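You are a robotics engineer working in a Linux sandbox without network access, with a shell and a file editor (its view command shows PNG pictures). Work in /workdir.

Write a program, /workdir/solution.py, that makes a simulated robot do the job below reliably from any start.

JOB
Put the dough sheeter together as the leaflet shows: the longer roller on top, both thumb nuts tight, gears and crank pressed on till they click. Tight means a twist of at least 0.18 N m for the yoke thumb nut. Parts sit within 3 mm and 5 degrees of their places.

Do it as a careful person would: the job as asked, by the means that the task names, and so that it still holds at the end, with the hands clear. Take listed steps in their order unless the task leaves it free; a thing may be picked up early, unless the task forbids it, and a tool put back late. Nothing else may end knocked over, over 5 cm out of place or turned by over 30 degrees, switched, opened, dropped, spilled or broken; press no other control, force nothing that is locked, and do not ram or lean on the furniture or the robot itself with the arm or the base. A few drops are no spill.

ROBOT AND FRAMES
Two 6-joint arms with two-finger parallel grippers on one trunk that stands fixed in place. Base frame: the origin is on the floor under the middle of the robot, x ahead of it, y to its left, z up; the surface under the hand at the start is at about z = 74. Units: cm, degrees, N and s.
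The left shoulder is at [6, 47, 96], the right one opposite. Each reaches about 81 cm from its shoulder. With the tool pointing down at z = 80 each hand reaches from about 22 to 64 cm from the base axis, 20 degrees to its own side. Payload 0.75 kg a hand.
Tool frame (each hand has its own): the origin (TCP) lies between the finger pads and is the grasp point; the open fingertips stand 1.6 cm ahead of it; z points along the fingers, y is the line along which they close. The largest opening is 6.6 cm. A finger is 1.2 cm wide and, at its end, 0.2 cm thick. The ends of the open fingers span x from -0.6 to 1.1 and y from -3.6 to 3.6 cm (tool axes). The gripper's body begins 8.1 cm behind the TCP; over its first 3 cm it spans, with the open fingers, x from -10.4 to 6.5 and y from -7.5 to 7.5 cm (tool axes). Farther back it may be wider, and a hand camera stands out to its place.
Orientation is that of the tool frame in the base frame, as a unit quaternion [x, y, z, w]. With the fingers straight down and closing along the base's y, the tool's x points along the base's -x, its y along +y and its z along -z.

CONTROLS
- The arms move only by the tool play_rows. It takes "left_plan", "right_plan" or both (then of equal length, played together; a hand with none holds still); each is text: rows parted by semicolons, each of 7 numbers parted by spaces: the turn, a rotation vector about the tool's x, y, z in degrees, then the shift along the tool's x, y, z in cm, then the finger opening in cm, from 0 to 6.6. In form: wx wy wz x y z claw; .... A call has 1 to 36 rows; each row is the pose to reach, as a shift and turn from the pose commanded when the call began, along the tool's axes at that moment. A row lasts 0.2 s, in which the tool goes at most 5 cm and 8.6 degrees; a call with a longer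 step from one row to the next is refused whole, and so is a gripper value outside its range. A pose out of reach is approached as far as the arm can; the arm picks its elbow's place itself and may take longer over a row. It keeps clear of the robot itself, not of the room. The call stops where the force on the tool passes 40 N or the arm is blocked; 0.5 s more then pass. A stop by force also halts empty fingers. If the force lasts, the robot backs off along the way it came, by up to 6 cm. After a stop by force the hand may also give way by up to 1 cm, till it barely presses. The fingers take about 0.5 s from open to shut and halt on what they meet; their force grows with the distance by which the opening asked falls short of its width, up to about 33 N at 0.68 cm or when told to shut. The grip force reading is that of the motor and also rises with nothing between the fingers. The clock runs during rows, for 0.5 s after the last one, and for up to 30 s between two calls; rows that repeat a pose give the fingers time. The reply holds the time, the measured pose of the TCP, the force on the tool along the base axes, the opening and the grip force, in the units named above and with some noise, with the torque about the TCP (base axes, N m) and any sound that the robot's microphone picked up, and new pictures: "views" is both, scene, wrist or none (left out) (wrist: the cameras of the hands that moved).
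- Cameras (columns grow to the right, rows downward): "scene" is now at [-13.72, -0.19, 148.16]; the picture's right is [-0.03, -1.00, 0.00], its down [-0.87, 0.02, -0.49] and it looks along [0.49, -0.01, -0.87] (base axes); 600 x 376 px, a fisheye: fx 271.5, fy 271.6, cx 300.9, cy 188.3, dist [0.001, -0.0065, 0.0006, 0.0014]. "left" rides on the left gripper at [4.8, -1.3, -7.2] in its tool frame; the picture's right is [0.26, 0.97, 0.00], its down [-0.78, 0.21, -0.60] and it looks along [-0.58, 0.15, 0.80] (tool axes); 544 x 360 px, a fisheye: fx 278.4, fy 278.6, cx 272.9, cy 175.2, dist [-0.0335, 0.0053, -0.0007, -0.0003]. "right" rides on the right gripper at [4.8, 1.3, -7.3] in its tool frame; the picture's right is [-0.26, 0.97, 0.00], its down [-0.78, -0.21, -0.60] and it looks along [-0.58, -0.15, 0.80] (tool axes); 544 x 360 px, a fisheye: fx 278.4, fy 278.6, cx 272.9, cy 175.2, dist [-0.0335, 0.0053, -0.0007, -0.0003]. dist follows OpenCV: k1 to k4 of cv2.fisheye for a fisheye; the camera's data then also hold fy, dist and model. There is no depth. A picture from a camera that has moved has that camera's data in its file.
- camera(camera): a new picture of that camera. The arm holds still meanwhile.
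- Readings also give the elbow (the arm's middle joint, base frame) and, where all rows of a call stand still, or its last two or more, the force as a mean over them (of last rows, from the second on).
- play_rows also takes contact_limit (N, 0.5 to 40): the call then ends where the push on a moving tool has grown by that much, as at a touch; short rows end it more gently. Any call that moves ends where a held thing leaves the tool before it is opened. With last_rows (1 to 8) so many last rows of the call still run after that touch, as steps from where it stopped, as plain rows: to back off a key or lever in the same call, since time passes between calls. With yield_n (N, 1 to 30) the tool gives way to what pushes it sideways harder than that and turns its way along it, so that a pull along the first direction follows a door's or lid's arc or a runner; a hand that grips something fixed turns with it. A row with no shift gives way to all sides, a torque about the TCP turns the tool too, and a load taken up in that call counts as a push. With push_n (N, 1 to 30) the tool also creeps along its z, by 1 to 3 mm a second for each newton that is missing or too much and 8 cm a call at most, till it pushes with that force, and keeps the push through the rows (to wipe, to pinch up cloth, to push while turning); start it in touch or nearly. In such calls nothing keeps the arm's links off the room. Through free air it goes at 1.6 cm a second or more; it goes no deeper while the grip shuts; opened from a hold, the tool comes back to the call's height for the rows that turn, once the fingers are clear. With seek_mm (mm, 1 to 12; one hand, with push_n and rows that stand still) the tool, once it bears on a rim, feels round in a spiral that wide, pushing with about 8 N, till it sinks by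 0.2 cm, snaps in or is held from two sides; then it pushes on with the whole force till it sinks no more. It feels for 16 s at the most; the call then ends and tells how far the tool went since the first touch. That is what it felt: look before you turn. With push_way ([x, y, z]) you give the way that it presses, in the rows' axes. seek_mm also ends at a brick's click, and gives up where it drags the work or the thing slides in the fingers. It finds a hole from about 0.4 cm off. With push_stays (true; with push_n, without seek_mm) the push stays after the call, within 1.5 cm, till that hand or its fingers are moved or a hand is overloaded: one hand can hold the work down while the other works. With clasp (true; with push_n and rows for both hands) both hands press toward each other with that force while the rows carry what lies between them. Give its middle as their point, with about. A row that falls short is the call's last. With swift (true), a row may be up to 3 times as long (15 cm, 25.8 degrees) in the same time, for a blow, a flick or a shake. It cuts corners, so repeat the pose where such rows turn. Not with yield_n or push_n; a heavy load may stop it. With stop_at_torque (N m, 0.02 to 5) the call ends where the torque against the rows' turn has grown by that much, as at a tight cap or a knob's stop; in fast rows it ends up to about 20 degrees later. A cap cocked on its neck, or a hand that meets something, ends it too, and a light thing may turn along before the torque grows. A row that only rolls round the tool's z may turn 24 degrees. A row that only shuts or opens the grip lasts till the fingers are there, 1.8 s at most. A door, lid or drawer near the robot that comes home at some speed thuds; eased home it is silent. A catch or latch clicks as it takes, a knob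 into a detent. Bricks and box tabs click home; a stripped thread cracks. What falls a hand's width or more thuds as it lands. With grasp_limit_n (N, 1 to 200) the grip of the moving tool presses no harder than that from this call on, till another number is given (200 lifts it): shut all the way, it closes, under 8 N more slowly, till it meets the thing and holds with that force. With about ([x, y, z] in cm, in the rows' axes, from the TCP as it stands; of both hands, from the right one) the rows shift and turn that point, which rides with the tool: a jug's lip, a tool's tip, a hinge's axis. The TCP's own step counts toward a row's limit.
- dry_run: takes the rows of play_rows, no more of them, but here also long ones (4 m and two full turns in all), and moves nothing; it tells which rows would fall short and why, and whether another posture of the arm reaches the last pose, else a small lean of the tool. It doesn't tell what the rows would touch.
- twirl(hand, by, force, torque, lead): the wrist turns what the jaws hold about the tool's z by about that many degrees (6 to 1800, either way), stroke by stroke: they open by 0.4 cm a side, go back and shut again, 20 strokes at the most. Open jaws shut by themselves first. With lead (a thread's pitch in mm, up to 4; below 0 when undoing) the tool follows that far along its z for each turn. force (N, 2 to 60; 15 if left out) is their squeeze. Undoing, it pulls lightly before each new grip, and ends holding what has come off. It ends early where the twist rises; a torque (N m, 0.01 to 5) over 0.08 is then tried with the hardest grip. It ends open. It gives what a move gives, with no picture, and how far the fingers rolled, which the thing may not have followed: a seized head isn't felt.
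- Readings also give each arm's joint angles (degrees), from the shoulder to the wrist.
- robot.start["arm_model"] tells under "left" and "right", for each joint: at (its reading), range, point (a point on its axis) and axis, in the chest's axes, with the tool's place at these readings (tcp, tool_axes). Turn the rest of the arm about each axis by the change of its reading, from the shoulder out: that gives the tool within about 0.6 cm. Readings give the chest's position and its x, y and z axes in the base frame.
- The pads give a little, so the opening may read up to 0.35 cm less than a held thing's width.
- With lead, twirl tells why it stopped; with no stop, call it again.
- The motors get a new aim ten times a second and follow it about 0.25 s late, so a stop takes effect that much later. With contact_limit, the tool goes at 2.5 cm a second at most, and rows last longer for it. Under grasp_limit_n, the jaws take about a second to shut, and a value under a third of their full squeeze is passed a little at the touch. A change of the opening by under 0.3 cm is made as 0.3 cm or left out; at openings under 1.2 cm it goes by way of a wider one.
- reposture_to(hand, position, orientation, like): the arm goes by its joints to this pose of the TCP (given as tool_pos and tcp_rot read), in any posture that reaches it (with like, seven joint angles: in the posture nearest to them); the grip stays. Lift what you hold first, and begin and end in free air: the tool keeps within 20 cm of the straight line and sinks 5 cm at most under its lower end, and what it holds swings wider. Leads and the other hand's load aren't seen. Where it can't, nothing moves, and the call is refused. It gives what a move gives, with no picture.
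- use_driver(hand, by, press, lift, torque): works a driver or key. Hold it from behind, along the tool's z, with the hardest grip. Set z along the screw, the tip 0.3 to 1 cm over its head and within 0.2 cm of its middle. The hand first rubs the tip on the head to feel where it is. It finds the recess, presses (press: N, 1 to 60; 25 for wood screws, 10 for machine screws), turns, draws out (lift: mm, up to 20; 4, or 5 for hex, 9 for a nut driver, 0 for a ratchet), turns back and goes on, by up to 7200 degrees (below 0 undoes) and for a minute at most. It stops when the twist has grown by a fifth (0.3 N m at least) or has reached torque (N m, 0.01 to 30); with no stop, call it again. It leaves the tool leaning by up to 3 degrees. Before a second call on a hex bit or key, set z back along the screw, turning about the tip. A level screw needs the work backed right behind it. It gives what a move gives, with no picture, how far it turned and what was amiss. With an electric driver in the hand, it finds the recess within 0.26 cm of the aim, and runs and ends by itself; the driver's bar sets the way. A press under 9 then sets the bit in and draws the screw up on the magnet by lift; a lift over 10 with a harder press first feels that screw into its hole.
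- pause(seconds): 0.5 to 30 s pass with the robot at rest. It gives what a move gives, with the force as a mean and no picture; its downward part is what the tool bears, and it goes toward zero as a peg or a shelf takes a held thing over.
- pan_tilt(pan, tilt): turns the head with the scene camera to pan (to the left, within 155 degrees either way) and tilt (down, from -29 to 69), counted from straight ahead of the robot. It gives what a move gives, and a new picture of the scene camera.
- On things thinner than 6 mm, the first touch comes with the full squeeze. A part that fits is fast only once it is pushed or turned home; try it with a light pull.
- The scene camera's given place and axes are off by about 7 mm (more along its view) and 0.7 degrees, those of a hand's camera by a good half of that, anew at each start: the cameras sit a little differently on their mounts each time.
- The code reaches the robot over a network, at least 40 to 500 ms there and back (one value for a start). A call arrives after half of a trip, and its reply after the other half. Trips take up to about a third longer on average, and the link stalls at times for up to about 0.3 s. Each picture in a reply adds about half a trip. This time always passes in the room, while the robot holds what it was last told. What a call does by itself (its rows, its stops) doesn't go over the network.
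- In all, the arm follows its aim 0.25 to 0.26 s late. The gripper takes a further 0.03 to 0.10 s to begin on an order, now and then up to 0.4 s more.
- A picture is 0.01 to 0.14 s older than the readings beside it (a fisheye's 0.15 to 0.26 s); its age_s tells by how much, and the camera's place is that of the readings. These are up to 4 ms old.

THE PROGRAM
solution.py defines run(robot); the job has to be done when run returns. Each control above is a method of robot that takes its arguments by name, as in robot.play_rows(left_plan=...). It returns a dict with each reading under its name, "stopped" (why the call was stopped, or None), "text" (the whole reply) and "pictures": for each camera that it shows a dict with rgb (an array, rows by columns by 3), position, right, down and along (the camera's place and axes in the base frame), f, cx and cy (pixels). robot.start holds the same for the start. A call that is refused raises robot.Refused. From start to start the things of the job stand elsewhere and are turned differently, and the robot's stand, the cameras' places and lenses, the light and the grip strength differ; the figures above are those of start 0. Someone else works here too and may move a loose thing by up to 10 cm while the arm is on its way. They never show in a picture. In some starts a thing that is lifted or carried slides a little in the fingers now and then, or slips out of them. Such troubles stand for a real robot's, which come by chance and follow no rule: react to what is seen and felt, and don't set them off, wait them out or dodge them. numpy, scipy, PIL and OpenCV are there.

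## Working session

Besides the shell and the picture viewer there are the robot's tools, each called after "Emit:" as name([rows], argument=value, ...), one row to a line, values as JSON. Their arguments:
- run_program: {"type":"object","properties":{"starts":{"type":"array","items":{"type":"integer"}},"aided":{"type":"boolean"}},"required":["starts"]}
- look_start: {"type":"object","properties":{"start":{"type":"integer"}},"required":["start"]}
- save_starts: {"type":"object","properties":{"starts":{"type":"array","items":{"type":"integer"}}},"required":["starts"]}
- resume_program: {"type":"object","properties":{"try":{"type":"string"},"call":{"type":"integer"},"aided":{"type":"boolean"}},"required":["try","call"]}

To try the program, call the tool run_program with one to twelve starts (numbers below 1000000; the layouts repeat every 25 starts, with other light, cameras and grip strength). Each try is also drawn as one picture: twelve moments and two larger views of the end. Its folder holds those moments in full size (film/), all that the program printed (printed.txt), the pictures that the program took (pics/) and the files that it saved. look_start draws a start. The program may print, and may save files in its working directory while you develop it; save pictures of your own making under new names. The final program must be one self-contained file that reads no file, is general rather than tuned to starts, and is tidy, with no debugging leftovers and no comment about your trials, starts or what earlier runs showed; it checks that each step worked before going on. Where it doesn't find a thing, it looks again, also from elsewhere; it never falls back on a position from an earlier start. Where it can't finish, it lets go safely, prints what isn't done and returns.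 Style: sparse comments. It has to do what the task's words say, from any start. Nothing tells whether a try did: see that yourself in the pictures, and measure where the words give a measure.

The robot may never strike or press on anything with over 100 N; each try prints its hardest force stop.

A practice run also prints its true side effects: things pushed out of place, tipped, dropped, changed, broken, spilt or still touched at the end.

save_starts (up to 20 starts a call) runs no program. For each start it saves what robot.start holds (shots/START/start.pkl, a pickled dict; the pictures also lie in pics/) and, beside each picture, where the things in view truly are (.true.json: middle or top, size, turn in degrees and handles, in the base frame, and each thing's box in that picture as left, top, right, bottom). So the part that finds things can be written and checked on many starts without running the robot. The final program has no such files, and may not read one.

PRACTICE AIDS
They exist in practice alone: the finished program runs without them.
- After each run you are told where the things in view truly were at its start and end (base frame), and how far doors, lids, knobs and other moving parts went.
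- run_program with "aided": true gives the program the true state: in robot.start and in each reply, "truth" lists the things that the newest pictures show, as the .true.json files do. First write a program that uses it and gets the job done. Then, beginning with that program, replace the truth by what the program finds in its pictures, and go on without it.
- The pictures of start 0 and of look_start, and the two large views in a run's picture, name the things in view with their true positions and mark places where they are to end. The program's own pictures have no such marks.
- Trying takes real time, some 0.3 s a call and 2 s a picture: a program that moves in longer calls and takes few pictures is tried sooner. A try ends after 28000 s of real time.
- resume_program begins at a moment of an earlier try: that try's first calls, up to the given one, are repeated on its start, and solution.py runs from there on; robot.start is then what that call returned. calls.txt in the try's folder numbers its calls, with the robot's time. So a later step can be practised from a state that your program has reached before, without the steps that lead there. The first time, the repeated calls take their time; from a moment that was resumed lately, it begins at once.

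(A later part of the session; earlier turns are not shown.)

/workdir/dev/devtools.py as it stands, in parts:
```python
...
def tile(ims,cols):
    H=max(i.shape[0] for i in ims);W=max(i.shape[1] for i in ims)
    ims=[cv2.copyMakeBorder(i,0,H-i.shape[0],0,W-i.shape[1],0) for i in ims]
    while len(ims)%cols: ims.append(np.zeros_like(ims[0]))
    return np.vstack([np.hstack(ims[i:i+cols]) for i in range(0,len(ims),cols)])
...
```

Emit:
run_program(starts=[172,173,174,175,176,177,178,180,181,182,183,184])

```text
start 172: the program ran to its end; ended at 2618 s after 920 calls; force stops 0; side effects: none; picture: runs/059_start172/film.png
truly, at the start (base frame, cm): brass bottom bearing middle [24.1, -4.6, 74.7], turned -77.0 degrees; brass bottom bearing middle [53.6, -6.3, 74.7], turned 92.0 degrees; white middle bearing middle [24.2, 7.0, 75.9], turned 173.0 degrees; white middle bearing middle [27.2, 40.1, 75.9], turned 120.0 degrees; black top bearing middle [30.7, 21.5, 75.7], turned -77.0 degrees; black top bearing middle [30.3, 0.2, 75.7], turned 44.0 degrees; lower sheeter roller middle [43.9, 35.4, 76.6], turned -33.0 degrees; upper sheeter roller middle [49.9, 30.6, 76.6], turned 147.0 degrees; green sheeter yoke middle [36.3, -25.5, 74.5], turned -20.0 degrees; green sheeter yoke middle [30.4, -45.4, 74.5], turned 146.0 degrees; yoke thumb nut middle [41.5, -16.2, 74.6], turned 108.0 degrees; white sheeter gear middle [50.1, -14.8, 75.1], turned -139.0 degrees; red sheeter gear middle [32.3, -16.7, 75.1], turned 107.0 degrees; sheeter crank middle [42.3, -39.5, 75.0], turned -108.0 degrees; roller rest middle [47.6, 34.1, 74.7], turned -123.0 degrees
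truly, at the end (base frame, cm): lower sheeter roller middle [40.0, -0.9, 81.6], turned 0.0 degrees; upper sheeter roller middle [40.0, -1.8, 85.3], turned 0.0 degrees; green sheeter yoke middle [40.0, 7.4, 89.3], turned -90.0 degrees; green sheeter yoke middle [40.0, -7.3, 89.3], turned -90.0 degrees; yoke thumb nut middle [37.3, -7.4, 90.4], turned 43.0 degrees; yoke thumb nut middle [37.3, 7.4, 90.4], turned 52.0 degrees; white sheeter gear middle [40.0, -9.7, 81.6], turned 0.0 degrees; red sheeter gear middle [21.2, -10.9, 75.5], turned -50.0 degrees; sheeter crank middle [42.3, -39.5, 75.0], turned -108.0 degrees; roller rest middle [47.6, 34.1, 74.7], turned -123.0 degrees
Stopped, since no red gear was found. Not done: red gear, crank.

start 173: the program ran to its end; ended at 983 s after 358 calls; force stops 0; side effects: none; picture: runs/059_start173/film.png
truly, at the start (base frame, cm): brass bottom bearing middle [30.2, -13.9, 74.7], turned 18.0 degrees; brass bottom bearing middle [31.4, -27.1, 74.7], turned -66.0 degrees; white middle bearing middle [41.9, 31.5, 75.9], turned -96.0 degrees; white middle bearing middle [38.7, 18.7, 75.9], turned -130.0 degrees; black top bearing middle [29.4, 21.3, 75.7], turned 4.0 degrees; black top bearing middle [63.7, -1.0, 75.7], turned -175.0 degrees; lower sheeter roller middle [52.2, 14.2, 76.6], turned 11.0 degrees; upper sheeter roller middle [59.9, 14.9, 76.6], turned -169.0 degrees; green sheeter yoke middle [61.9, -45.8, 74.5], turned 61.0 degrees; green sheeter yoke middle [64.0, -25.1, 74.5], turned 169.0 degrees; yoke thumb nut middle [56.8, -29.0, 74.6], turned 3.0 degrees; white sheeter gear middle [42.9, -42.0, 75.1], turned 29.0 degrees; red sheeter gear middle [47.3, -33.5, 75.1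], turned -55.0 degrees; sheeter crank middle [30.0, -46.5, 75.0], turned 170.0 degrees; roller rest middle [55.8, 15.8, 74.7], turned -79.0 degrees
truly, at the end (base frame, cm): brass bottom bearing middle [45.0, -7.6, 80.9], turned 90.0 degrees; brass bottom bearing middle [45.0, -22.4, 80.9], turned 90.0 degrees; white middle bearing middle [45.0, -22.4, 83.5], turned 90.0 degrees; white middle bearing middle [45.0, -7.5, 83.5], turned -90.0 degrees; black top bearing middle [45.0, -7.6, 87.0], turned -90.0 degrees; black top bearing middle [45.0, -22.4, 87.0], turned 90.0 degrees; lower sheeter roller middle [45.0, -16.0, 81.6], turned 0.0 degrees; upper sheeter roller middle [45.0, -16.8, 85.3], turned -180.0 degrees; green sheeter yoke middle [43.7, -3.8, 74.5], turned 92.0 degrees; green sheeter yoke middle [51.4, 34.9, 74.5], turned 153.0 degrees; yoke thumb nut middle [62.4, -57.9, 74.6], turned -83.0 degrees; white sheeter gear middle [42.9, -42.0, 75.1], turned 29.0 degrees; red sheeter gear middle [47.3, -33.5, 75.1], turned -55.0 degrees; sheeter crank middle [30.0, -46.5, 75.0], turned 170.0 degrees
Stopped, since the yoke cannot be reached. Not done: left yoke, right yoke, left thumb nut, right thumb nut, white gear, red gear, crank.

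start 174: the program ran to its end; ended at 1704 s after 594 calls; force stops 0; side effects: none; picture: runs/059_start174/film.png
truly, at the start (base frame, cm): brass bottom bearing middle [51.2, 20.5, 74.7], turned 91.0 degrees; brass bottom bearing middle [21.7, 49.6, 74.7], turned -90.0 degrees; white middle bearing middle [32.4, 38.8, 75.9], turned 110.0 degrees; white middle bearing middle [27.7, 30.2, 75.9], turned 18.0 degrees; black top bearing middle [28.0, 14.7, 75.7], turned 57.0 degrees; black top bearing middle [23.7, 38.0, 75.7], turned 33.0 degrees; lower sheeter roller middle [46.8, 42.1, 76.6], turned 20.0 degrees; upper sheeter roller middle [54.3, 44.0, 76.6], turned -160.0 degrees; green sheeter yoke middle [54.7, 7.5, 74.5], turned 34.0 degrees; green sheeter yoke middle [51.5, -18.4, 74.5], turned 117.0 degrees; yoke thumb nut middle [36.4, -7.5, 74.6], turned -53.0 degrees; yoke thumb nut middle [48.1, -9.3, 74.6], turned 23.0 degrees; white sheeter gear middle [35.2, -16.8, 75.1], turned 66.0 degrees; red sheeter gear middle [26.0, -4.1, 75.1], turned 81.0 degrees; sheeter crank middle [43.2, -31.6, 75.0], turned -115.0 degrees
truly, at the end (base frame, cm): brass bottom bearing middle [40.0, 2.6, 80.9], turned -90.0 degrees; white middle bearing middle [40.0, 2.6, 83.5], turned -90.0 degrees; black top bearing middle [40.0, 2.6, 87.0], turned -90.0 degrees; lower sheeter roller middle [40.0, 9.1, 81.6], turned 0.0 degrees; upper sheeter roller middle [40.0, 8.3, 85.3], turned 180.0 degrees; green sheeter yoke middle [39.9, 2.7, 89.3], turned 90.0 degrees; green sheeter yoke middle [40.0, 17.4, 89.3], turned 90.0 degrees; yoke thumb nut middle [37.3, 17.4, 90.4], turned 22.0 degrees; yoke thumb nut middle [37.3, 2.6, 90.4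], turned -69.0 degrees; white sheeter gear middle [39.9, 0.2, 81.6], turned 0.0 degrees; red sheeter gear middle [39.9, 0.2, 85.3], turned 180.0 degrees; sheeter crank middle [39.8, -3.9, 82.3], turned 179.0 degrees; roller rest middle [50.1, 44.3, 74.7], turned -71.0 degrees
The dough sheeter is put together.

start 175: the program ran to its end; ended at 1656 s after 614 calls; force stops 0; side effects: none; picture: runs/059_start175/film.png
truly, at the start (base frame, cm): brass bottom bearing middle [28.8, 24.3, 74.7], turned 95.0 degrees; brass bottom bearing middle [27.6, 18.6, 74.7], turned 106.0 degrees; white middle bearing middle [52.1, 2.7, 75.9], turned 28.0 degrees; white middle bearing middle [23.3, -0.6, 75.9], turned 21.0 degrees; black top bearing middle [27.5, 10.7, 75.7], turned 163.0 degrees; black top bearing middle [61.3, 7.8, 75.7], turned -173.0 degrees; lower sheeter roller middle [42.8, 20.7, 76.6], turned 13.0 degrees; upper sheeter roller middle [50.5, 21.7, 76.6], turned -167.0 degrees; green sheeter yoke middle [50.6, -28.2, 74.5], turned -100.0 degrees; green sheeter yoke middle [37.8, -38.2, 74.5], turned -52.0 degrees; yoke thumb nut middle [66.1, -27.7, 74.6], turned -149.0 degrees; yoke thumb nut middle [43.8, -21.2, 74.6], turned 88.0 degrees; white sheeter gear middle [49.5, -54.8, 75.1], turned -161.0 degrees; red sheeter gear middle [32.7, -28.1, 75.1], turned 70.0 degrees; sheeter crank middle [57.7, -8.6, 75.0], turned 36.0 degrees; roller rest middle [46.4, 22.5, 74.7], turned -77.0 degrees
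truly, at the end (base frame, cm): black top bearing middle [40.0, 2.5, 87.0], turned -90.0 degrees; black top bearing middle [40.0, -12.4, 87.0], turned -90.0 degrees; lower sheeter roller middle [40.0, -5.9, 81.6], turned 0.0 degrees; upper sheeter roller middle [40.0, -6.7, 85.3], turned -180.0 degrees; green sheeter yoke middle [40.0, 2.3, 89.3], turned 90.0 degrees; green sheeter yoke middle [40.0, -12.4, 89.3], turned -90.0 degrees; yoke thumb nut middle [37.3, -12.4, 90.4], turned -57.0 degrees; yoke thumb nut middle [37.3, 2.4, 90.4], turned 8.0 degrees; white sheeter gear middle [40.0, -14.7, 81.6], turned 0.0 degrees; red sheeter gear middle [40.0, -14.7, 85.3], turned -180.0 degrees; sheeter crank middle [40.0, -18.9, 82.3], turned 1.0 degrees
The dough sheeter is put together.

start 176: the program ran to its end; ended at 1968 s after 774 calls; force stops 0; side effects: none; picture: runs/059_start176/film.png
truly, at the start (base frame, cm): brass bottom bearing middle [38.8, 27.5, 74.7], turned -12.0 degrees; brass bottom bearing middle [39.9, -17.5, 74.7], turned 58.0 degrees; white middle bearing middle [42.4, -3.2, 75.9], turned -179.0 degrees; white middle bearing middle [44.6, 24.3, 75.9], turned 133.0 degrees; black top bearing middle [46.6, 38.9, 75.7], turned 37.0 degrees; black top bearing middle [63.3, 12.4, 75.7], turned 149.0 degrees; lower sheeter roller middle [57.0, 30.8, 76.6], turned -28.0 degrees; upper sheeter roller middle [63.4, 26.5, 76.6], turned 152.0 degrees; green sheeter yoke middle [51.8, -20.4, 74.5], turned -156.0 degrees; yoke thumb nut middle [58.9, -36.9, 74.6], turned 127.0 degrees; yoke thumb nut middle [52.8, -32.1, 74.6], turned -1.0 degrees; white sheeter gear middle [40.8, -29.4, 75.1], turned -159.0 degrees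; red sheeter gear middle [62.5, -50.2, 75.1], turned 66.0 degrees; sheeter crank middle [63.8, -25.6, 75.0], turned 41.0 degrees; roller rest middle [60.8, 29.8, 74.7], turned -118.0 degrees
truly, at the end (base frame, cm): brass bottom bearing middle [55.0, 2.4, 80.9], turned 90.0 degrees; brass bottom bearing middle [55.0, -12.5, 80.9], turned 90.0 degrees; white middle bearing middle [55.0, -12.5, 83.5], turned 90.0 degrees; white middle bearing middle [55.0, 2.4, 83.5], turned 90.0 degrees; black top bearing middle [55.0, 2.4, 87.0], turned 90.0 degrees; black top bearing middle [55.0, -12.4, 87.0], turned 90.0 degrees; lower sheeter roller middle [55.0, -6.0, 81.6], turned 0.0 degrees; upper sheeter roller middle [55.0, -6.7, 85.3], turned 180.0 degrees; green sheeter yoke middle [55.1, 2.3, 89.3], turned -90.0 degrees; green sheeter yoke middle [55.0, -12.5, 89.3], turned 90.0 degrees; yoke thumb nut middle [52.3, 2.4, 90.4], turned -135.0 degrees; yoke thumb nut middle [52.3, -12.4, 90.4], turned -92.0 degrees; red sheeter gear middle [55.0, -14.8, 85.3], turned 179.0 degrees; sheeter crank middle [55.1, -18.9, 82.3], turned 0.0 degrees
The dough sheeter is put together.

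start 177: the program ran to its end; ended at 1548 s after 602 calls; force stops 0; side effects: none; picture: runs/059_start177/film.png
truly, at the start (base frame, cm): brass bottom bearing middle [46.8, 14.6, 74.7], turned -78.0 degrees; brass bottom bearing middle [31.0, -5.7, 74.7], turned -73.0 degrees; white middle bearing middle [29.3, 11.7, 75.9], turned -89.0 degrees; white middle bearing middle [31.6, 38.5, 75.9], turned 113.0 degrees; black top bearing middle [24.7, 6.4, 75.7], turned 153.0 degrees; black top bearing middle [36.7, 17.9, 75.7], turned -102.0 degrees; lower sheeter roller middle [42.3, 31.1, 76.6], turned -16.0 degrees; upper sheeter roller middle [49.5, 28.3, 76.6], turned 164.0 degrees; green sheeter yoke middle [25.5, -5.3, 74.5], turned 5.0 degrees; green sheeter yoke middle [63.7, -29.9, 74.5], turned -17.0 degrees; yoke thumb nut middle [51.5, -35.3, 74.6], turned -130.0 degrees; yoke thumb nut middle [28.8, -40.3, 74.6], turned 61.0 degrees; white sheeter gear middle [44.3, -34.3, 75.1], turned 4.0 degrees; red sheeter gear middle [32.5, -27.9, 75.1], turned -46.0 degrees; sheeter crank middle [44.0, -21.3, 75.0], turned 130.0 degrees; roller rest middle [46.3, 31.0, 74.7], turned -106.0 degrees
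truly, at the end (base frame, cm): black top bearing middle [40.0, -7.4, 87.0], turned 90.0 degrees; black top bearing middle [40.0, 7.5, 87.0], turned -90.0 degrees; lower sheeter roller middle [40.0, -0.9, 81.6], turned 0.0 degrees; upper sheeter roller middle [40.0, -1.7, 85.3], turned -180.0 degrees; green sheeter yoke middle [40.0, 7.3, 89.3], turned -90.0 degrees; green sheeter yoke middle [40.1, -7.4, 89.3], turned -90.0 degrees; yoke thumb nut middle [37.3, 7.4, 90.4], turned -179.0 degrees; yoke thumb nut middle [37.3, -7.4, 90.4], turned -106.0 degrees; white sheeter gear middle [40.1, -9.7, 81.6], turned -180.0 degrees; red sheeter gear middle [40.0, -9.7, 85.3], turned 0.0 degrees; sheeter crank middle [40.1, -13.9, 82.3], turned 1.0 degrees; roller rest middle [46.1, 31.0, 74.7], turned -106.0 degrees
The dough sheeter is put together.

start 178: the program ran to its end; ended at 1986 s after 731 calls; force stops 0; side effects: none; picture: runs/059_start178/film.png
truly, at the start (base frame, cm): brass bottom bearing middle [33.6, 6.5, 74.7], turned -162.0 degrees; brass bottom bearing middle [60.2, 8.6, 74.7], turned 63.0 degrees; white middle bearing middle [32.8, -1.3, 75.9], turned -161.0 degrees; white middle bearing middle [35.1, 14.6, 75.9], turned -11.0 degrees; black top bearing middle [44.6, 37.1, 75.7], turned 152.0 degrees; black top bearing middle [34.1, 34.5, 75.7], turned -118.0 degrees; lower sheeter roller middle [51.8, 33.9, 76.6], turned -10.0 degrees; upper sheeter roller middle [59.3, 31.8, 76.6], turned 170.0 degrees; green sheeter yoke middle [54.2, -31.6, 74.5], turned -61.0 degrees; green sheeter yoke middle [34.7, -13.2, 74.5], turned 32.0 degrees; yoke thumb nut middle [43.0, -32.4, 74.6], turned -82.0 degrees; yoke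 thumb nut middle [60.6, -37.6, 74.6], turned -69.0 degrees; white sheeter gear middle [53.3, -17.2, 75.1], turned 6.0 degrees; red sheeter gear middle [34.8, -30.6, 75.1], turned -85.0 degrees; sheeter crank middle [46.9, -45.2, 75.0], turned 175.0 degrees; roller rest middle [55.8, 34.1, 74.7], turned -100.0 degrees
truly, at the end (base frame, cm): brass bottom bearing middle [50.0, -7.4, 80.9], turned 90.0 degrees; white middle bearing middle [50.0, -7.5, 83.5], turned 90.0 degrees; white middle bearing middle [50.0, 7.5, 83.5], turned 90.0 degrees; black top bearing middle [50.0, -7.4, 87.0], turned -90.0 degrees; black top bearing middle [50.0, 7.5, 87.0], turned 90.0 degrees; lower sheeter roller middle [50.0, -0.9, 81.6], turned 0.0 degrees; upper sheeter roller middle [50.0, -1.7, 85.3], turned 180.0 degrees; green sheeter yoke middle [50.0, -7.3, 89.3], turned -90.0 degrees; green sheeter yoke middle [50.0, 7.4, 89.3], turned -90.0 degrees; yoke thumb nut middle [47.3, 7.4, 90.4], turned 60.0 degrees; yoke thumb nut middle [47.3, -7.4, 90.4], turned 52.0 degrees; white sheeter gear middle [50.0, -9.7, 81.6], turned 0.0 degrees; red sheeter gear middle [50.0, -9.8, 85.3], turned 180.0 degrees; sheeter crank middle [49.9, -13.9, 82.3], turned 179.0 degrees; roller rest middle [55.6, 34.2, 74.7], turned -100.0 degrees
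The dough sheeter is put together.

start 180: the program ran to its end; ended at 1742 s after 624 calls; force stops 0; side effects: none; picture: runs/059_start180/film.png
truly, at the start (base frame, cm): brass bottom bearing middle [46.7, 4.2, 74.7], turned -158.0 degrees; brass bottom bearing middle [33.1, -7.5, 74.7], turned -116.0 degrees; white middle bearing middle [38.9, 29.2, 75.9], turned 0.0 degrees; white middle bearing middle [35.8, 4.5, 75.9], turned -167.0 degrees; black top bearing middle [36.5, 21.8, 75.7], turned 156.0 degrees; black top bearing middle [33.0, -1.9, 75.7], turned 6.0 degrees; lower sheeter roller middle [52.9, 19.5, 76.6], turned 12.0 degrees; upper sheeter roller middle [60.6, 20.4, 76.6], turned -168.0 degrees; green sheeter yoke middle [47.8, -45.2, 74.5], turned 170.0 degrees; green sheeter yoke middle [61.2, -32.8, 74.5], turned -165.0 degrees; yoke thumb nut middle [41.6, -41.6, 74.6], turned -99.0 degrees; yoke thumb nut middle [50.8, -27.0, 74.6], turned 174.0 degrees; white sheeter gear middle [29.3, -28.3, 75.1], turned 159.0 degrees; red sheeter gear middle [31.5, -18.7, 75.1], turned -174.0 degrees; sheeter crank middle [60.7, -17.8, 75.0], turned -121.0 degrees; roller rest middle [56.5, 21.2, 74.7], turned -78.0 degrees
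truly, at the end (base frame, cm): brass bottom bearing middle [45.0, -2.6, 80.9], turned -90.0 degrees; brass bottom bearing middle [45.0, -17.4, 80.9], turned -90.0 degrees; white middle bearing middle [45.0, -2.6, 83.5], turned 90.0 degrees; white middle bearing middle [45.0, -17.4, 83.5], turned -90.0 degrees; black top bearing middle [45.0, -17.4, 87.0], turned -90.0 degrees; black top bearing middle [45.0, -2.6, 87.0], turned -90.0 degrees; lower sheeter roller middle [45.0, -10.9, 81.6], turned 0.0 degrees; upper sheeter roller middle [45.0, -11.7, 85.3], turned 180.0 degrees; green sheeter yoke middle [45.0, -2.6, 89.3], turned -89.0 degrees; green sheeter yoke middle [45.0, -17.3, 89.3], turned -90.0 degrees; yoke thumb nut middle [42.3, -17.4, 90.4], turned -30.0 degrees; yoke thumb nut middle [42.3, -2.6, 90.4], turned 42.0 degrees; white sheeter gear middle [45.0, -19.8, 81.6], turned 0.0 degrees; red sheeter gear middle [45.0, -19.8, 85.3], turned 180.0 degrees; sheeter crank middle [44.9, -23.9, 82.3], turned 178.0 degrees
The dough sheeter is put together.

start 181: the program ran to its end; ended at 2107 s after 627 calls; force stops 0; side effects: none; picture: runs/059_start181/film.png
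truly, at the start (base frame, cm): brass bottom bearing middle [29.4, 39.0, 74.7], turned -30.0 degrees; brass bottom bearing middle [30.0, 46.4, 74.7], turned -77.0 degrees; white middle bearing middle [30.5, -5.6, 75.9], turned -84.0 degrees; white middle bearing middle [51.1, 19.7, 75.9], turned 86.0 degrees; black top bearing middle [37.2, 25.5, 75.7], turned -46.0 degrees; black top bearing middle [47.1, 25.0, 75.7], turned -148.0 degrees; lower sheeter roller middle [44.9, 41.9, 76.6], turned 8.0 degrees; upper sheeter roller middle [52.6, 42.3, 76.6], turned -172.0 degrees; green sheeter yoke middle [54.4, -38.8, 74.5], turned -11.0 degrees; green sheeter yoke middle [54.8, -13.5, 74.5], turned 156.0 degrees; yoke thumb nut middle [31.4, -15.5, 74.6], turned -33.0 degrees; yoke thumb nut middle [50.8, -31.5, 74.6], turned 89.0 degrees; white sheeter gear middle [51.0, -21.6, 75.1], turned -177.0 degrees; red sheeter gear middle [37.1, -28.5, 75.1], turned 76.0 degrees; sheeter crank middle [41.0, -8.4, 75.0], turned 49.0 degrees; roller rest middle [48.6, 43.4, 74.7], turned -82.0 degrees
truly, at the end (base frame, cm): brass bottom bearing middle [40.0, 17.5, 81.6], turned 90.0 degrees; brass bottom bearing middle [40.0, 2.5, 80.9], turned 90.0 degrees; white middle bearing middle [58.5, 23.4, 75.9], turned 15.0 degrees; white middle bearing middle [51.1, 19.7, 75.9], turned 86.0 degrees; black top bearing middle [37.2, 25.5, 75.7], turned -46.0 degrees; black top bearing middle [47.1, 25.0, 75.7], turned -148.0 degrees; lower sheeter roller middle [39.4, 8.8, 82.6], turned 156.0 degrees; upper sheeter roller middle [52.6, 42.3, 76.6], turned -172.0 degrees; green sheeter yoke middle [54.4, -38.8, 74.5], turned -11.0 degrees; green sheeter yoke middle [54.8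, -13.5, 74.5], turned 156.0 degrees; yoke thumb nut middle [31.4, -15.5, 74.6], turned -33.0 degrees; yoke thumb nut middle [50.8, -31.5, 74.6], turned 89.0 degrees; white sheeter gear middle [51.0, -21.6, 75.1], turned -177.0 degrees; red sheeter gear middle [37.1, -28.5, 75.1], turned 76.0 degrees; sheeter crank middle [41.0, -8.4, 75.0], turned 49.0 degrees; roller rest middle [48.6, 43.4, 74.7], turned -82.0 degrees
Stopped, since the left middle bearing does not go in. Not done: left middle bearing, right middle bearing, upper roller, left top bearing, right top bearing, left yoke, right yoke, left thumb nut, right thumb nut, white gear, red gear, crank.

start 182: the program ran to its end; ended at 1519 s after 628 calls; force stops 0; side effects: none; picture: runs/059_start182/film.png
truly, at the start (base frame, cm): brass bottom bearing middle [23.0, 42.3, 74.7], turned -58.0 degrees; white middle bearing middle [27.3, 60.0, 75.9], turned -63.0 degrees; white middle bearing middle [24.8, 34.5, 75.9], turned -93.0 degrees; black top bearing middle [29.9, 22.8, 75.7], turned -62.0 degrees; black top bearing middle [54.0, 30.2, 75.7], turned -87.0 degrees; lower sheeter roller middle [37.2, 46.8, 76.6], turned 11.0 degrees; upper sheeter roller middle [44.9, 47.5, 76.6], turned -169.0 degrees; green sheeter yoke middle [28.6, -11.0, 74.5], turned 146.0 degrees; green sheeter yoke middle [45.3, 0.3, 74.5], turned 159.0 degrees; yoke thumb nut middle [37.1, 0.3, 74.6], turned -6.0 degrees; yoke thumb nut middle [26.1, -1.5, 74.6], turned 48.0 degrees; white sheeter gear middle [42.0, -22.0, 75.1], turned 3.0 degrees; red sheeter gear middle [28.4, 8.2, 75.1], turned 33.0 degrees; sheeter crank middle [50.3, -13.0, 75.0], turned 115.0 degrees; roller rest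 middle [40.8, 48.4, 74.7], turned -79.0 degrees
truly, at the end (base frame, cm): brass bottom bearing middle [40.0, 12.5, 80.9], turned -90.0 degrees; white middle bearing middle [40.0, 12.5, 83.5], turned -90.0 degrees; black top bearing middle [40.0, 12.6, 87.0], turned -90.0 degrees; lower sheeter roller middle [40.0, 19.1, 81.6], turned 0.0 degrees; upper sheeter roller middle [40.1, 18.3, 85.3], turned -180.0 degrees; green sheeter yoke middle [40.1, 27.4, 89.3], turned 90.0 degrees; green sheeter yoke middle [40.1, 12.6, 89.3], turned 89.0 degrees; yoke thumb nut middle [37.3, 12.6, 90.4], turned 77.0 degrees; yoke thumb nut middle [37.3, 27.4, 90.4], turned 131.0 degrees; white sheeter gear middle [40.0, 10.2, 81.6], turned -180.0 degrees; red sheeter gear middle [40.1, 10.2, 85.3], turned -180.0 degrees; sheeter crank middle [39.9, 6.1, 82.3], turned 180.0 degrees; roller rest middle [40.6, 48.4, 74.7], turned -79.0 degrees
The dough sheeter is put together.

start 183: the program ran to its end; ended at 1900 s after 701 calls; force stops 0; side effects: none; picture: runs/059_start183/film.png
truly, at the start (base frame, cm): brass bottom bearing middle [38.3, 14.5, 74.7], turned 152.0 degrees; brass bottom bearing middle [28.4, -6.4, 74.7], turned 124.0 degrees; white middle bearing middle [27.7, 39.1, 75.9], turned 57.0 degrees; white middle bearing middle [40.1, 36.2, 75.9], turned -74.0 degrees; black top bearing middle [27.2, 25.2, 75.7], turned -137.0 degrees; black top bearing middle [46.6, 12.7, 75.7], turned 51.0 degrees; lower sheeter roller middle [54.9, 21.8, 76.6], turned 2.0 degrees; upper sheeter roller middle [62.6, 21.3, 76.6], turned -178.0 degrees; green sheeter yoke middle [39.3, -31.2, 74.5], turned 126.0 degrees; yoke thumb nut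 middle [61.3, -41.2, 74.6], turned -73.0 degrees; yoke thumb nut middle [66.8, -9.9, 74.6], turned -160.0 degrees; white sheeter gear middle [42.0, -21.1, 75.1], turned -75.0 degrees; red sheeter gear middle [31.1, -29.2, 75.1], turned -72.0 degrees; sheeter crank middle [35.9, -44.1, 75.0], turned -135.0 degrees; roller rest middle [58.7, 22.9, 74.7], turned -88.0 degrees
truly, at the end (base frame, cm): brass bottom bearing middle [45.0, -7.4, 80.9], turned 90.0 degrees; white middle bearing middle [45.0, -7.4, 83.5], turned -90.0 degrees; black top bearing middle [45.0, 7.5, 87.0], turned 90.0 degrees; black top bearing middle [45.0, -7.4, 87.0], turned 90.0 degrees; lower sheeter roller middle [45.0, -0.9, 81.6], turned 0.0 degrees; upper sheeter roller middle [45.0, -1.7, 85.3], turned 180.0 degrees; green sheeter yoke middle [44.9, 7.4, 89.3], turned -90.0 degrees; green sheeter yoke middle [45.0, -7.4, 89.3], turned -90.0 degrees; yoke thumb nut middle [42.3, 7.4, 90.4], turned 14.0 degrees; yoke thumb nut middle [42.3, -7.4, 90.4], turned 120.0 degrees; white sheeter gear middle [45.0, -9.7, 81.6], turned 180.0 degrees; red sheeter gear middle [45.0, -9.7, 85.3], turned 0.0 degrees; sheeter crank middle [44.9, -13.9, 82.3], turned 178.0 degrees
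The dough sheeter is put together.

start 184: the program ran to its end; ended at 1391 s after 566 calls; force stops 0; side effects: none; picture: runs/059_start184/film.png
truly, at the start (base frame, cm): brass bottom bearing middle [32.2, 26.6, 74.7], turned 85.0 degrees; brass bottom bearing middle [25.8, 4.9, 74.7], turned 105.0 degrees; white middle bearing middle [26.7, 41.5, 75.9], turned -173.0 degrees; white middle bearing middle [56.3, 22.2, 75.9], turned -46.0 degrees; black top bearing middle [24.1, 17.1, 75.7], turned -137.0 degrees; black top bearing middle [32.5, 15.0, 75.7], turned 85.0 degrees; lower sheeter roller middle [41.6, 23.4, 76.6], turned 0.0 degrees; upper sheeter roller middle [49.3, 22.7, 76.6], turned 180.0 degrees; green sheeter yoke middle [42.3, -25.1, 74.5], turned 58.0 degrees; green sheeter yoke middle [49.8, -14.4, 74.5], turned -165.0 degrees; yoke thumb nut middle [49.8, -39.7, 74.6], turned 46.0 degrees; yoke thumb nut middle [29.4, -34.8, 74.6], turned 137.0 degrees; white sheeter gear middle [28.7, -14.7, 75.1], turned 143.0 degrees; red sheeter gear middle [54.8, -22.9, 75.1], turned 16.0 degrees; sheeter crank middle [33.5, -25.1, 75.0], turned -95.0 degrees; roller rest middle [45.4, 24.3, 74.7], turned -90.0 degrees
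truly, at the end (base frame, cm): white middle bearing middle [40.0, -7.4, 83.5], turned 90.0 degrees; black top bearing middle [40.0, 7.5, 87.0], turned 90.0 degrees; black top bearing middle [40.0, -7.5, 87.0], turned 90.0 degrees; lower sheeter roller middle [40.0, -0.9, 81.6], turned 0.0 degrees; upper sheeter roller middle [40.0, -1.7, 85.3], turned 180.0 degrees; green sheeter yoke middle [39.9, 7.5, 89.3], turned -90.0 degrees; green sheeter yoke middle [39.9, -7.3, 89.3], turned 90.0 degrees; yoke thumb nut middle [37.3, 7.4, 90.4], turned 28.0 degrees; yoke thumb nut middle [37.3, -7.4, 90.4], turned -129.0 degrees; white sheeter gear middle [39.9, -9.8, 81.6], turned 0.0 degrees; red sheeter gear middle [40.0, -9.7, 85.3], turned 0.0 degrees; sheeter crank middle [39.9, -13.9, 82.3], turned 179.0 degrees; roller rest middle [45.4, 24.3, 74.7], turned -90.0 degrees
The dough sheeter is put together.
```

View /workdir/runs/059_start181/film.png

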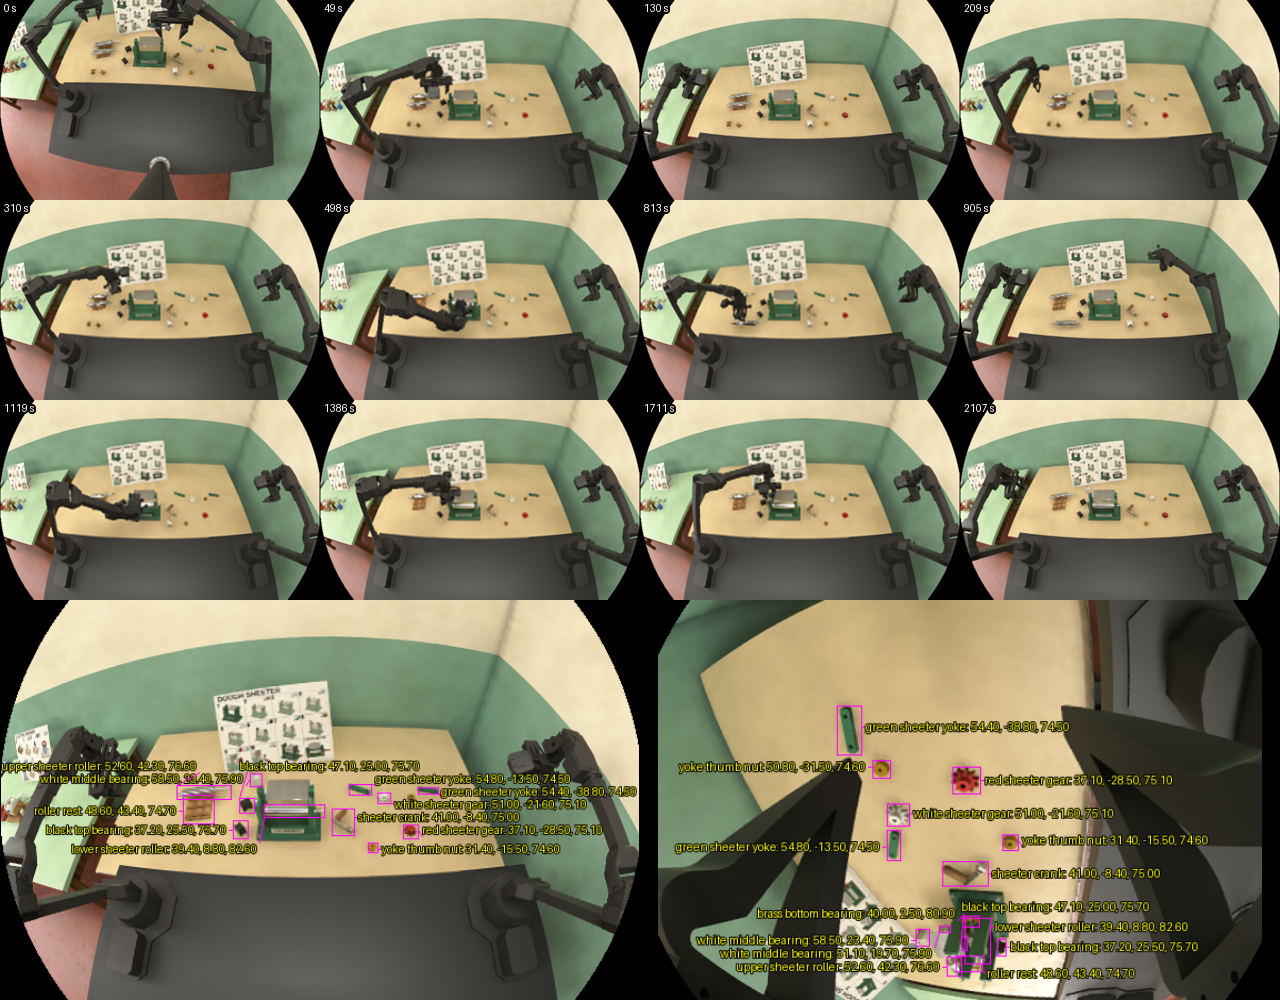

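```bash
cd /workdir; cat dev/pv.py; ls runs/059_start181; ls runs/059_start181/pics | head -8; grep -n "stopped\|heard" runs/059_start181/replies.txt | cut -c1-200 | head -40; head -c 1500 runs/059_start181/replies.txt
```

```text
# pv.py RUN x,y,z [half] : crops of all pictures that show a point
from devtools import *
import glob,json
run,P=sys.argv[1],np.array(eval(sys.argv[2]),float);half=int(sys.argv[3]) if len(sys.argv)>3 else 70;ims=[]
for f in sorted(glob.glob(f'../runs/{run}/pics/*.json')):
    if 'true' in f: continue
    j=json.load(open(f));j['rgb']=cv2.imread(f[:-5]+'.png')
    j.setdefault('f',j.get('fx'));v=View(j);px=v.pixels(P)
    if v.inside(px,10):
        M=np.float32([[1,0,half-px[0]],[0,1,half-px[1]]]);im=cv2.resize(cv2.warpAffine(j['rgb'],M,(2*half,2*half)),(210,210),interpolation=cv2.INTER_CUBIC)
        cv2.putText(im,f.split('/')[-1][:-5]+' %.0f'%norm(P-v.eye),(3,14),0,.45,(0,0,255));ims.append(im)
print(len(ims));cv2.imwrite('../tmp/a.png',tile(ims[:35],7))
calls.txt
film
film.png
pics
printed.txt
solution.py
000_left.json
000_left.png
000_right.json
000_right.png
000_scene.json
000_scene.png
006_scene.json
006_scene.pnggrep: runs/059_start181/replies.txt: No such file or directory
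head: cannot open 'runs/059_start181/replies.txt' for reading: No such file or directory
```

```bash
cd /workdir/dev; python pv.py 059_start181 40,17.4,81.5 60; awk '{printf "%s:%s:%s ", $1,int($2),substr($4,1,3)}' ../runs/059_start181/calls.txt | tr ' ' '\n' | grep -v pla | tr '\n' ' '
```

```text
64
1:1:rep 3:5:rep 5:10:pan 7:15:cam 9:21:cam 11:24:cam 13:32:cam 15:38:cam 17:43:cam 20:53:cam 23:64:cam 25:69:cam 27:76:cam 29:80:cam 31:86:cam 33:91:cam 36:101:cam 38:129:pan 40:134:cam 43:146:cam 46:158:cam 50:175:cam 52:179:cam 53:182:pan 56:190:cam 58:195:cam 61:209:cam 64:220:cam 67:233:cam 68:236:pan 70:240:cam 72:244:cam 74:249:cam 77:258:cam 80:268:cam 81:271:pan 83:279:cam 85:290:cam 87:295:cam 90:317:cam 96:328:cam 98:333:cam 106:350:rep 109:361:cam 115:373:cam 118:389:cam 120:400:cam 124:409:cam 127:425:cam 133:436:cam 136:452:cam 142:462:cam 146:485:cam 173:581:cam 182:598:cam 184:603:cam 187:613:cam 190:625:cam 192:629:cam 195:646:cam 197:650:cam 203:676:rep 205:680:cam 207:688:cam 209:692:cam 215:708:cam 217:713:cam 241:781:cam 248:812:cam 249:815:pan 253:831:cam 256:838:cam 258:844:cam 260:847:cam 262:850:cam 263:852:pan 265:855:cam 266:858:pan 269:874:cam 271:882:cam 273:885:cam 276:897:cam 278:901:cam 279:904:pan 281:907:cam 284:919:cam 286:923:cam 288:930:cam 292:939:cam 295:950:cam 324:1047:cam 326:1050:cam 354:1134:cam 357:1151:cam 363:1162:cam 366:1175:cam 402:1301:cam 436:1425:cam 473:1557:cam 507:1680:cam 548:1820:cam 550:1829:cam 555:1839:cam 558:1854:cam 590:1977:cam 626:2100:cam 
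```

View /workdir/tmp/a.png

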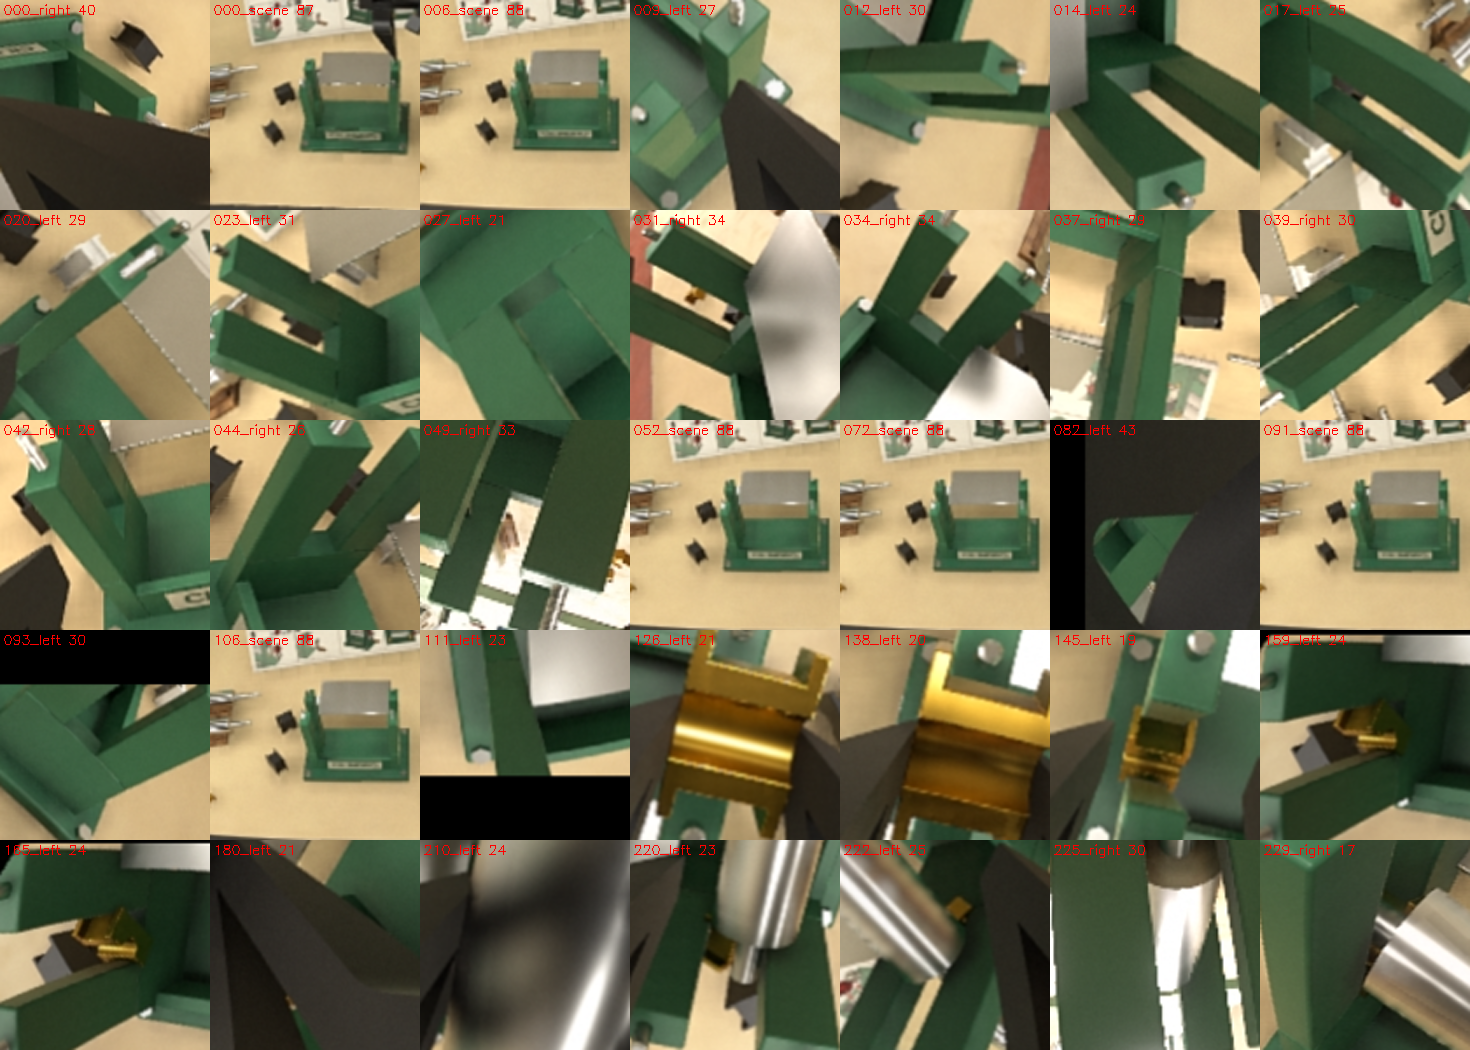

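```bash
cd /workdir/dev; sed -n 96,122p ../runs/059_start181/calls.txt | tr '\n' ';'; cat > pw.py <<'EOF'
# pw.py RUN n,n,n [cols] : whole pictures by number
from devtools import *
import glob
ims=[]
for n in eval('['+sys.argv[2]+']'):
    f=glob.glob(f'../runs/{sys.argv[1]}/pics/{n:03d}_*.png')[0];im=cv2.resize(cv2.imread(f),(544,360));cv2.putText(im,f.split('/')[-1],(3,16),0,.55,(0,0,255));ims.append(im)
cv2.imwrite('../tmp/a.png',tile(ims,int(sys.argv[3]) if len(sys.argv)>3 else 3))
EOF
ls ../runs/059_start181/pics/*.png | xargs -n1 basename | sed 's/.png//' | tr '\n' ' '; python pw.py 059_start181 126,138,145,149,159,165
```

```text
96 328.6 s camera;97 333.8 s play_rows;98 333.9 s camera;99 335.9 s play_rows;100 336.9 s play_rows;101 338.0 s play_rows;102 339.7 s play_rows;103 344.8 s play_rows;104 347.0 s play_rows;105 349.1 s play_rows;106 350.0 s reposture_to;107 355.9 s play_rows;108 361.3 s play_rows;109 361.5 s camera;110 363.5 s play_rows;111 365.2 s play_rows;112 368.3 s play_rows;113 369.7 s play_rows;114 372.8 s play_rows;115 373.0 s camera;116 382.4 s play_rows;117 389.7 s play_rows;118 389.9 s camera;119 400.7 s play_rows;120 400.9 s camera;121 405.7 s play_rows;122 406.8 s play_rows;000_left 000_right 000_scene 006_scene 009_left 012_left 014_left 017_left 020_left 023_left 027_left 031_right 034_right 037_right 039_right 042_right 044_right 049_right 052_scene 054_left 059_right 063_right 069_left 071_left 072_scene 075_right 078_right 082_left 086_right 090_left 091_scene 093_left 095_left 098_left 101_right 105_left 106_scene 108_left 111_left 113_left 117_left 124_left 126_left 138_left 145_left 149_left 151_left 155_left 159_left 165_left 169_left 175_left 180_left 210_left 220_left 222_left 225_right 229_right 231_right 234_right 236_right 245_left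 247_left 250_left 256_left 258_left 284_left 292_left 293_scene 297_right 300_left 302_left 304_left 306_left 307_scene 309_left 310_scene 313_left 315_left 317_left 320_right 322_right 323_scene 325_right 328_left 330_left 332_left 336_left 339_left 370_left 372_left 402_left 405_left 411_left 414_left 452_left 488_left 527_left 562_left 605_left 607_left 612_left 615_left 648_left 685_left 
```

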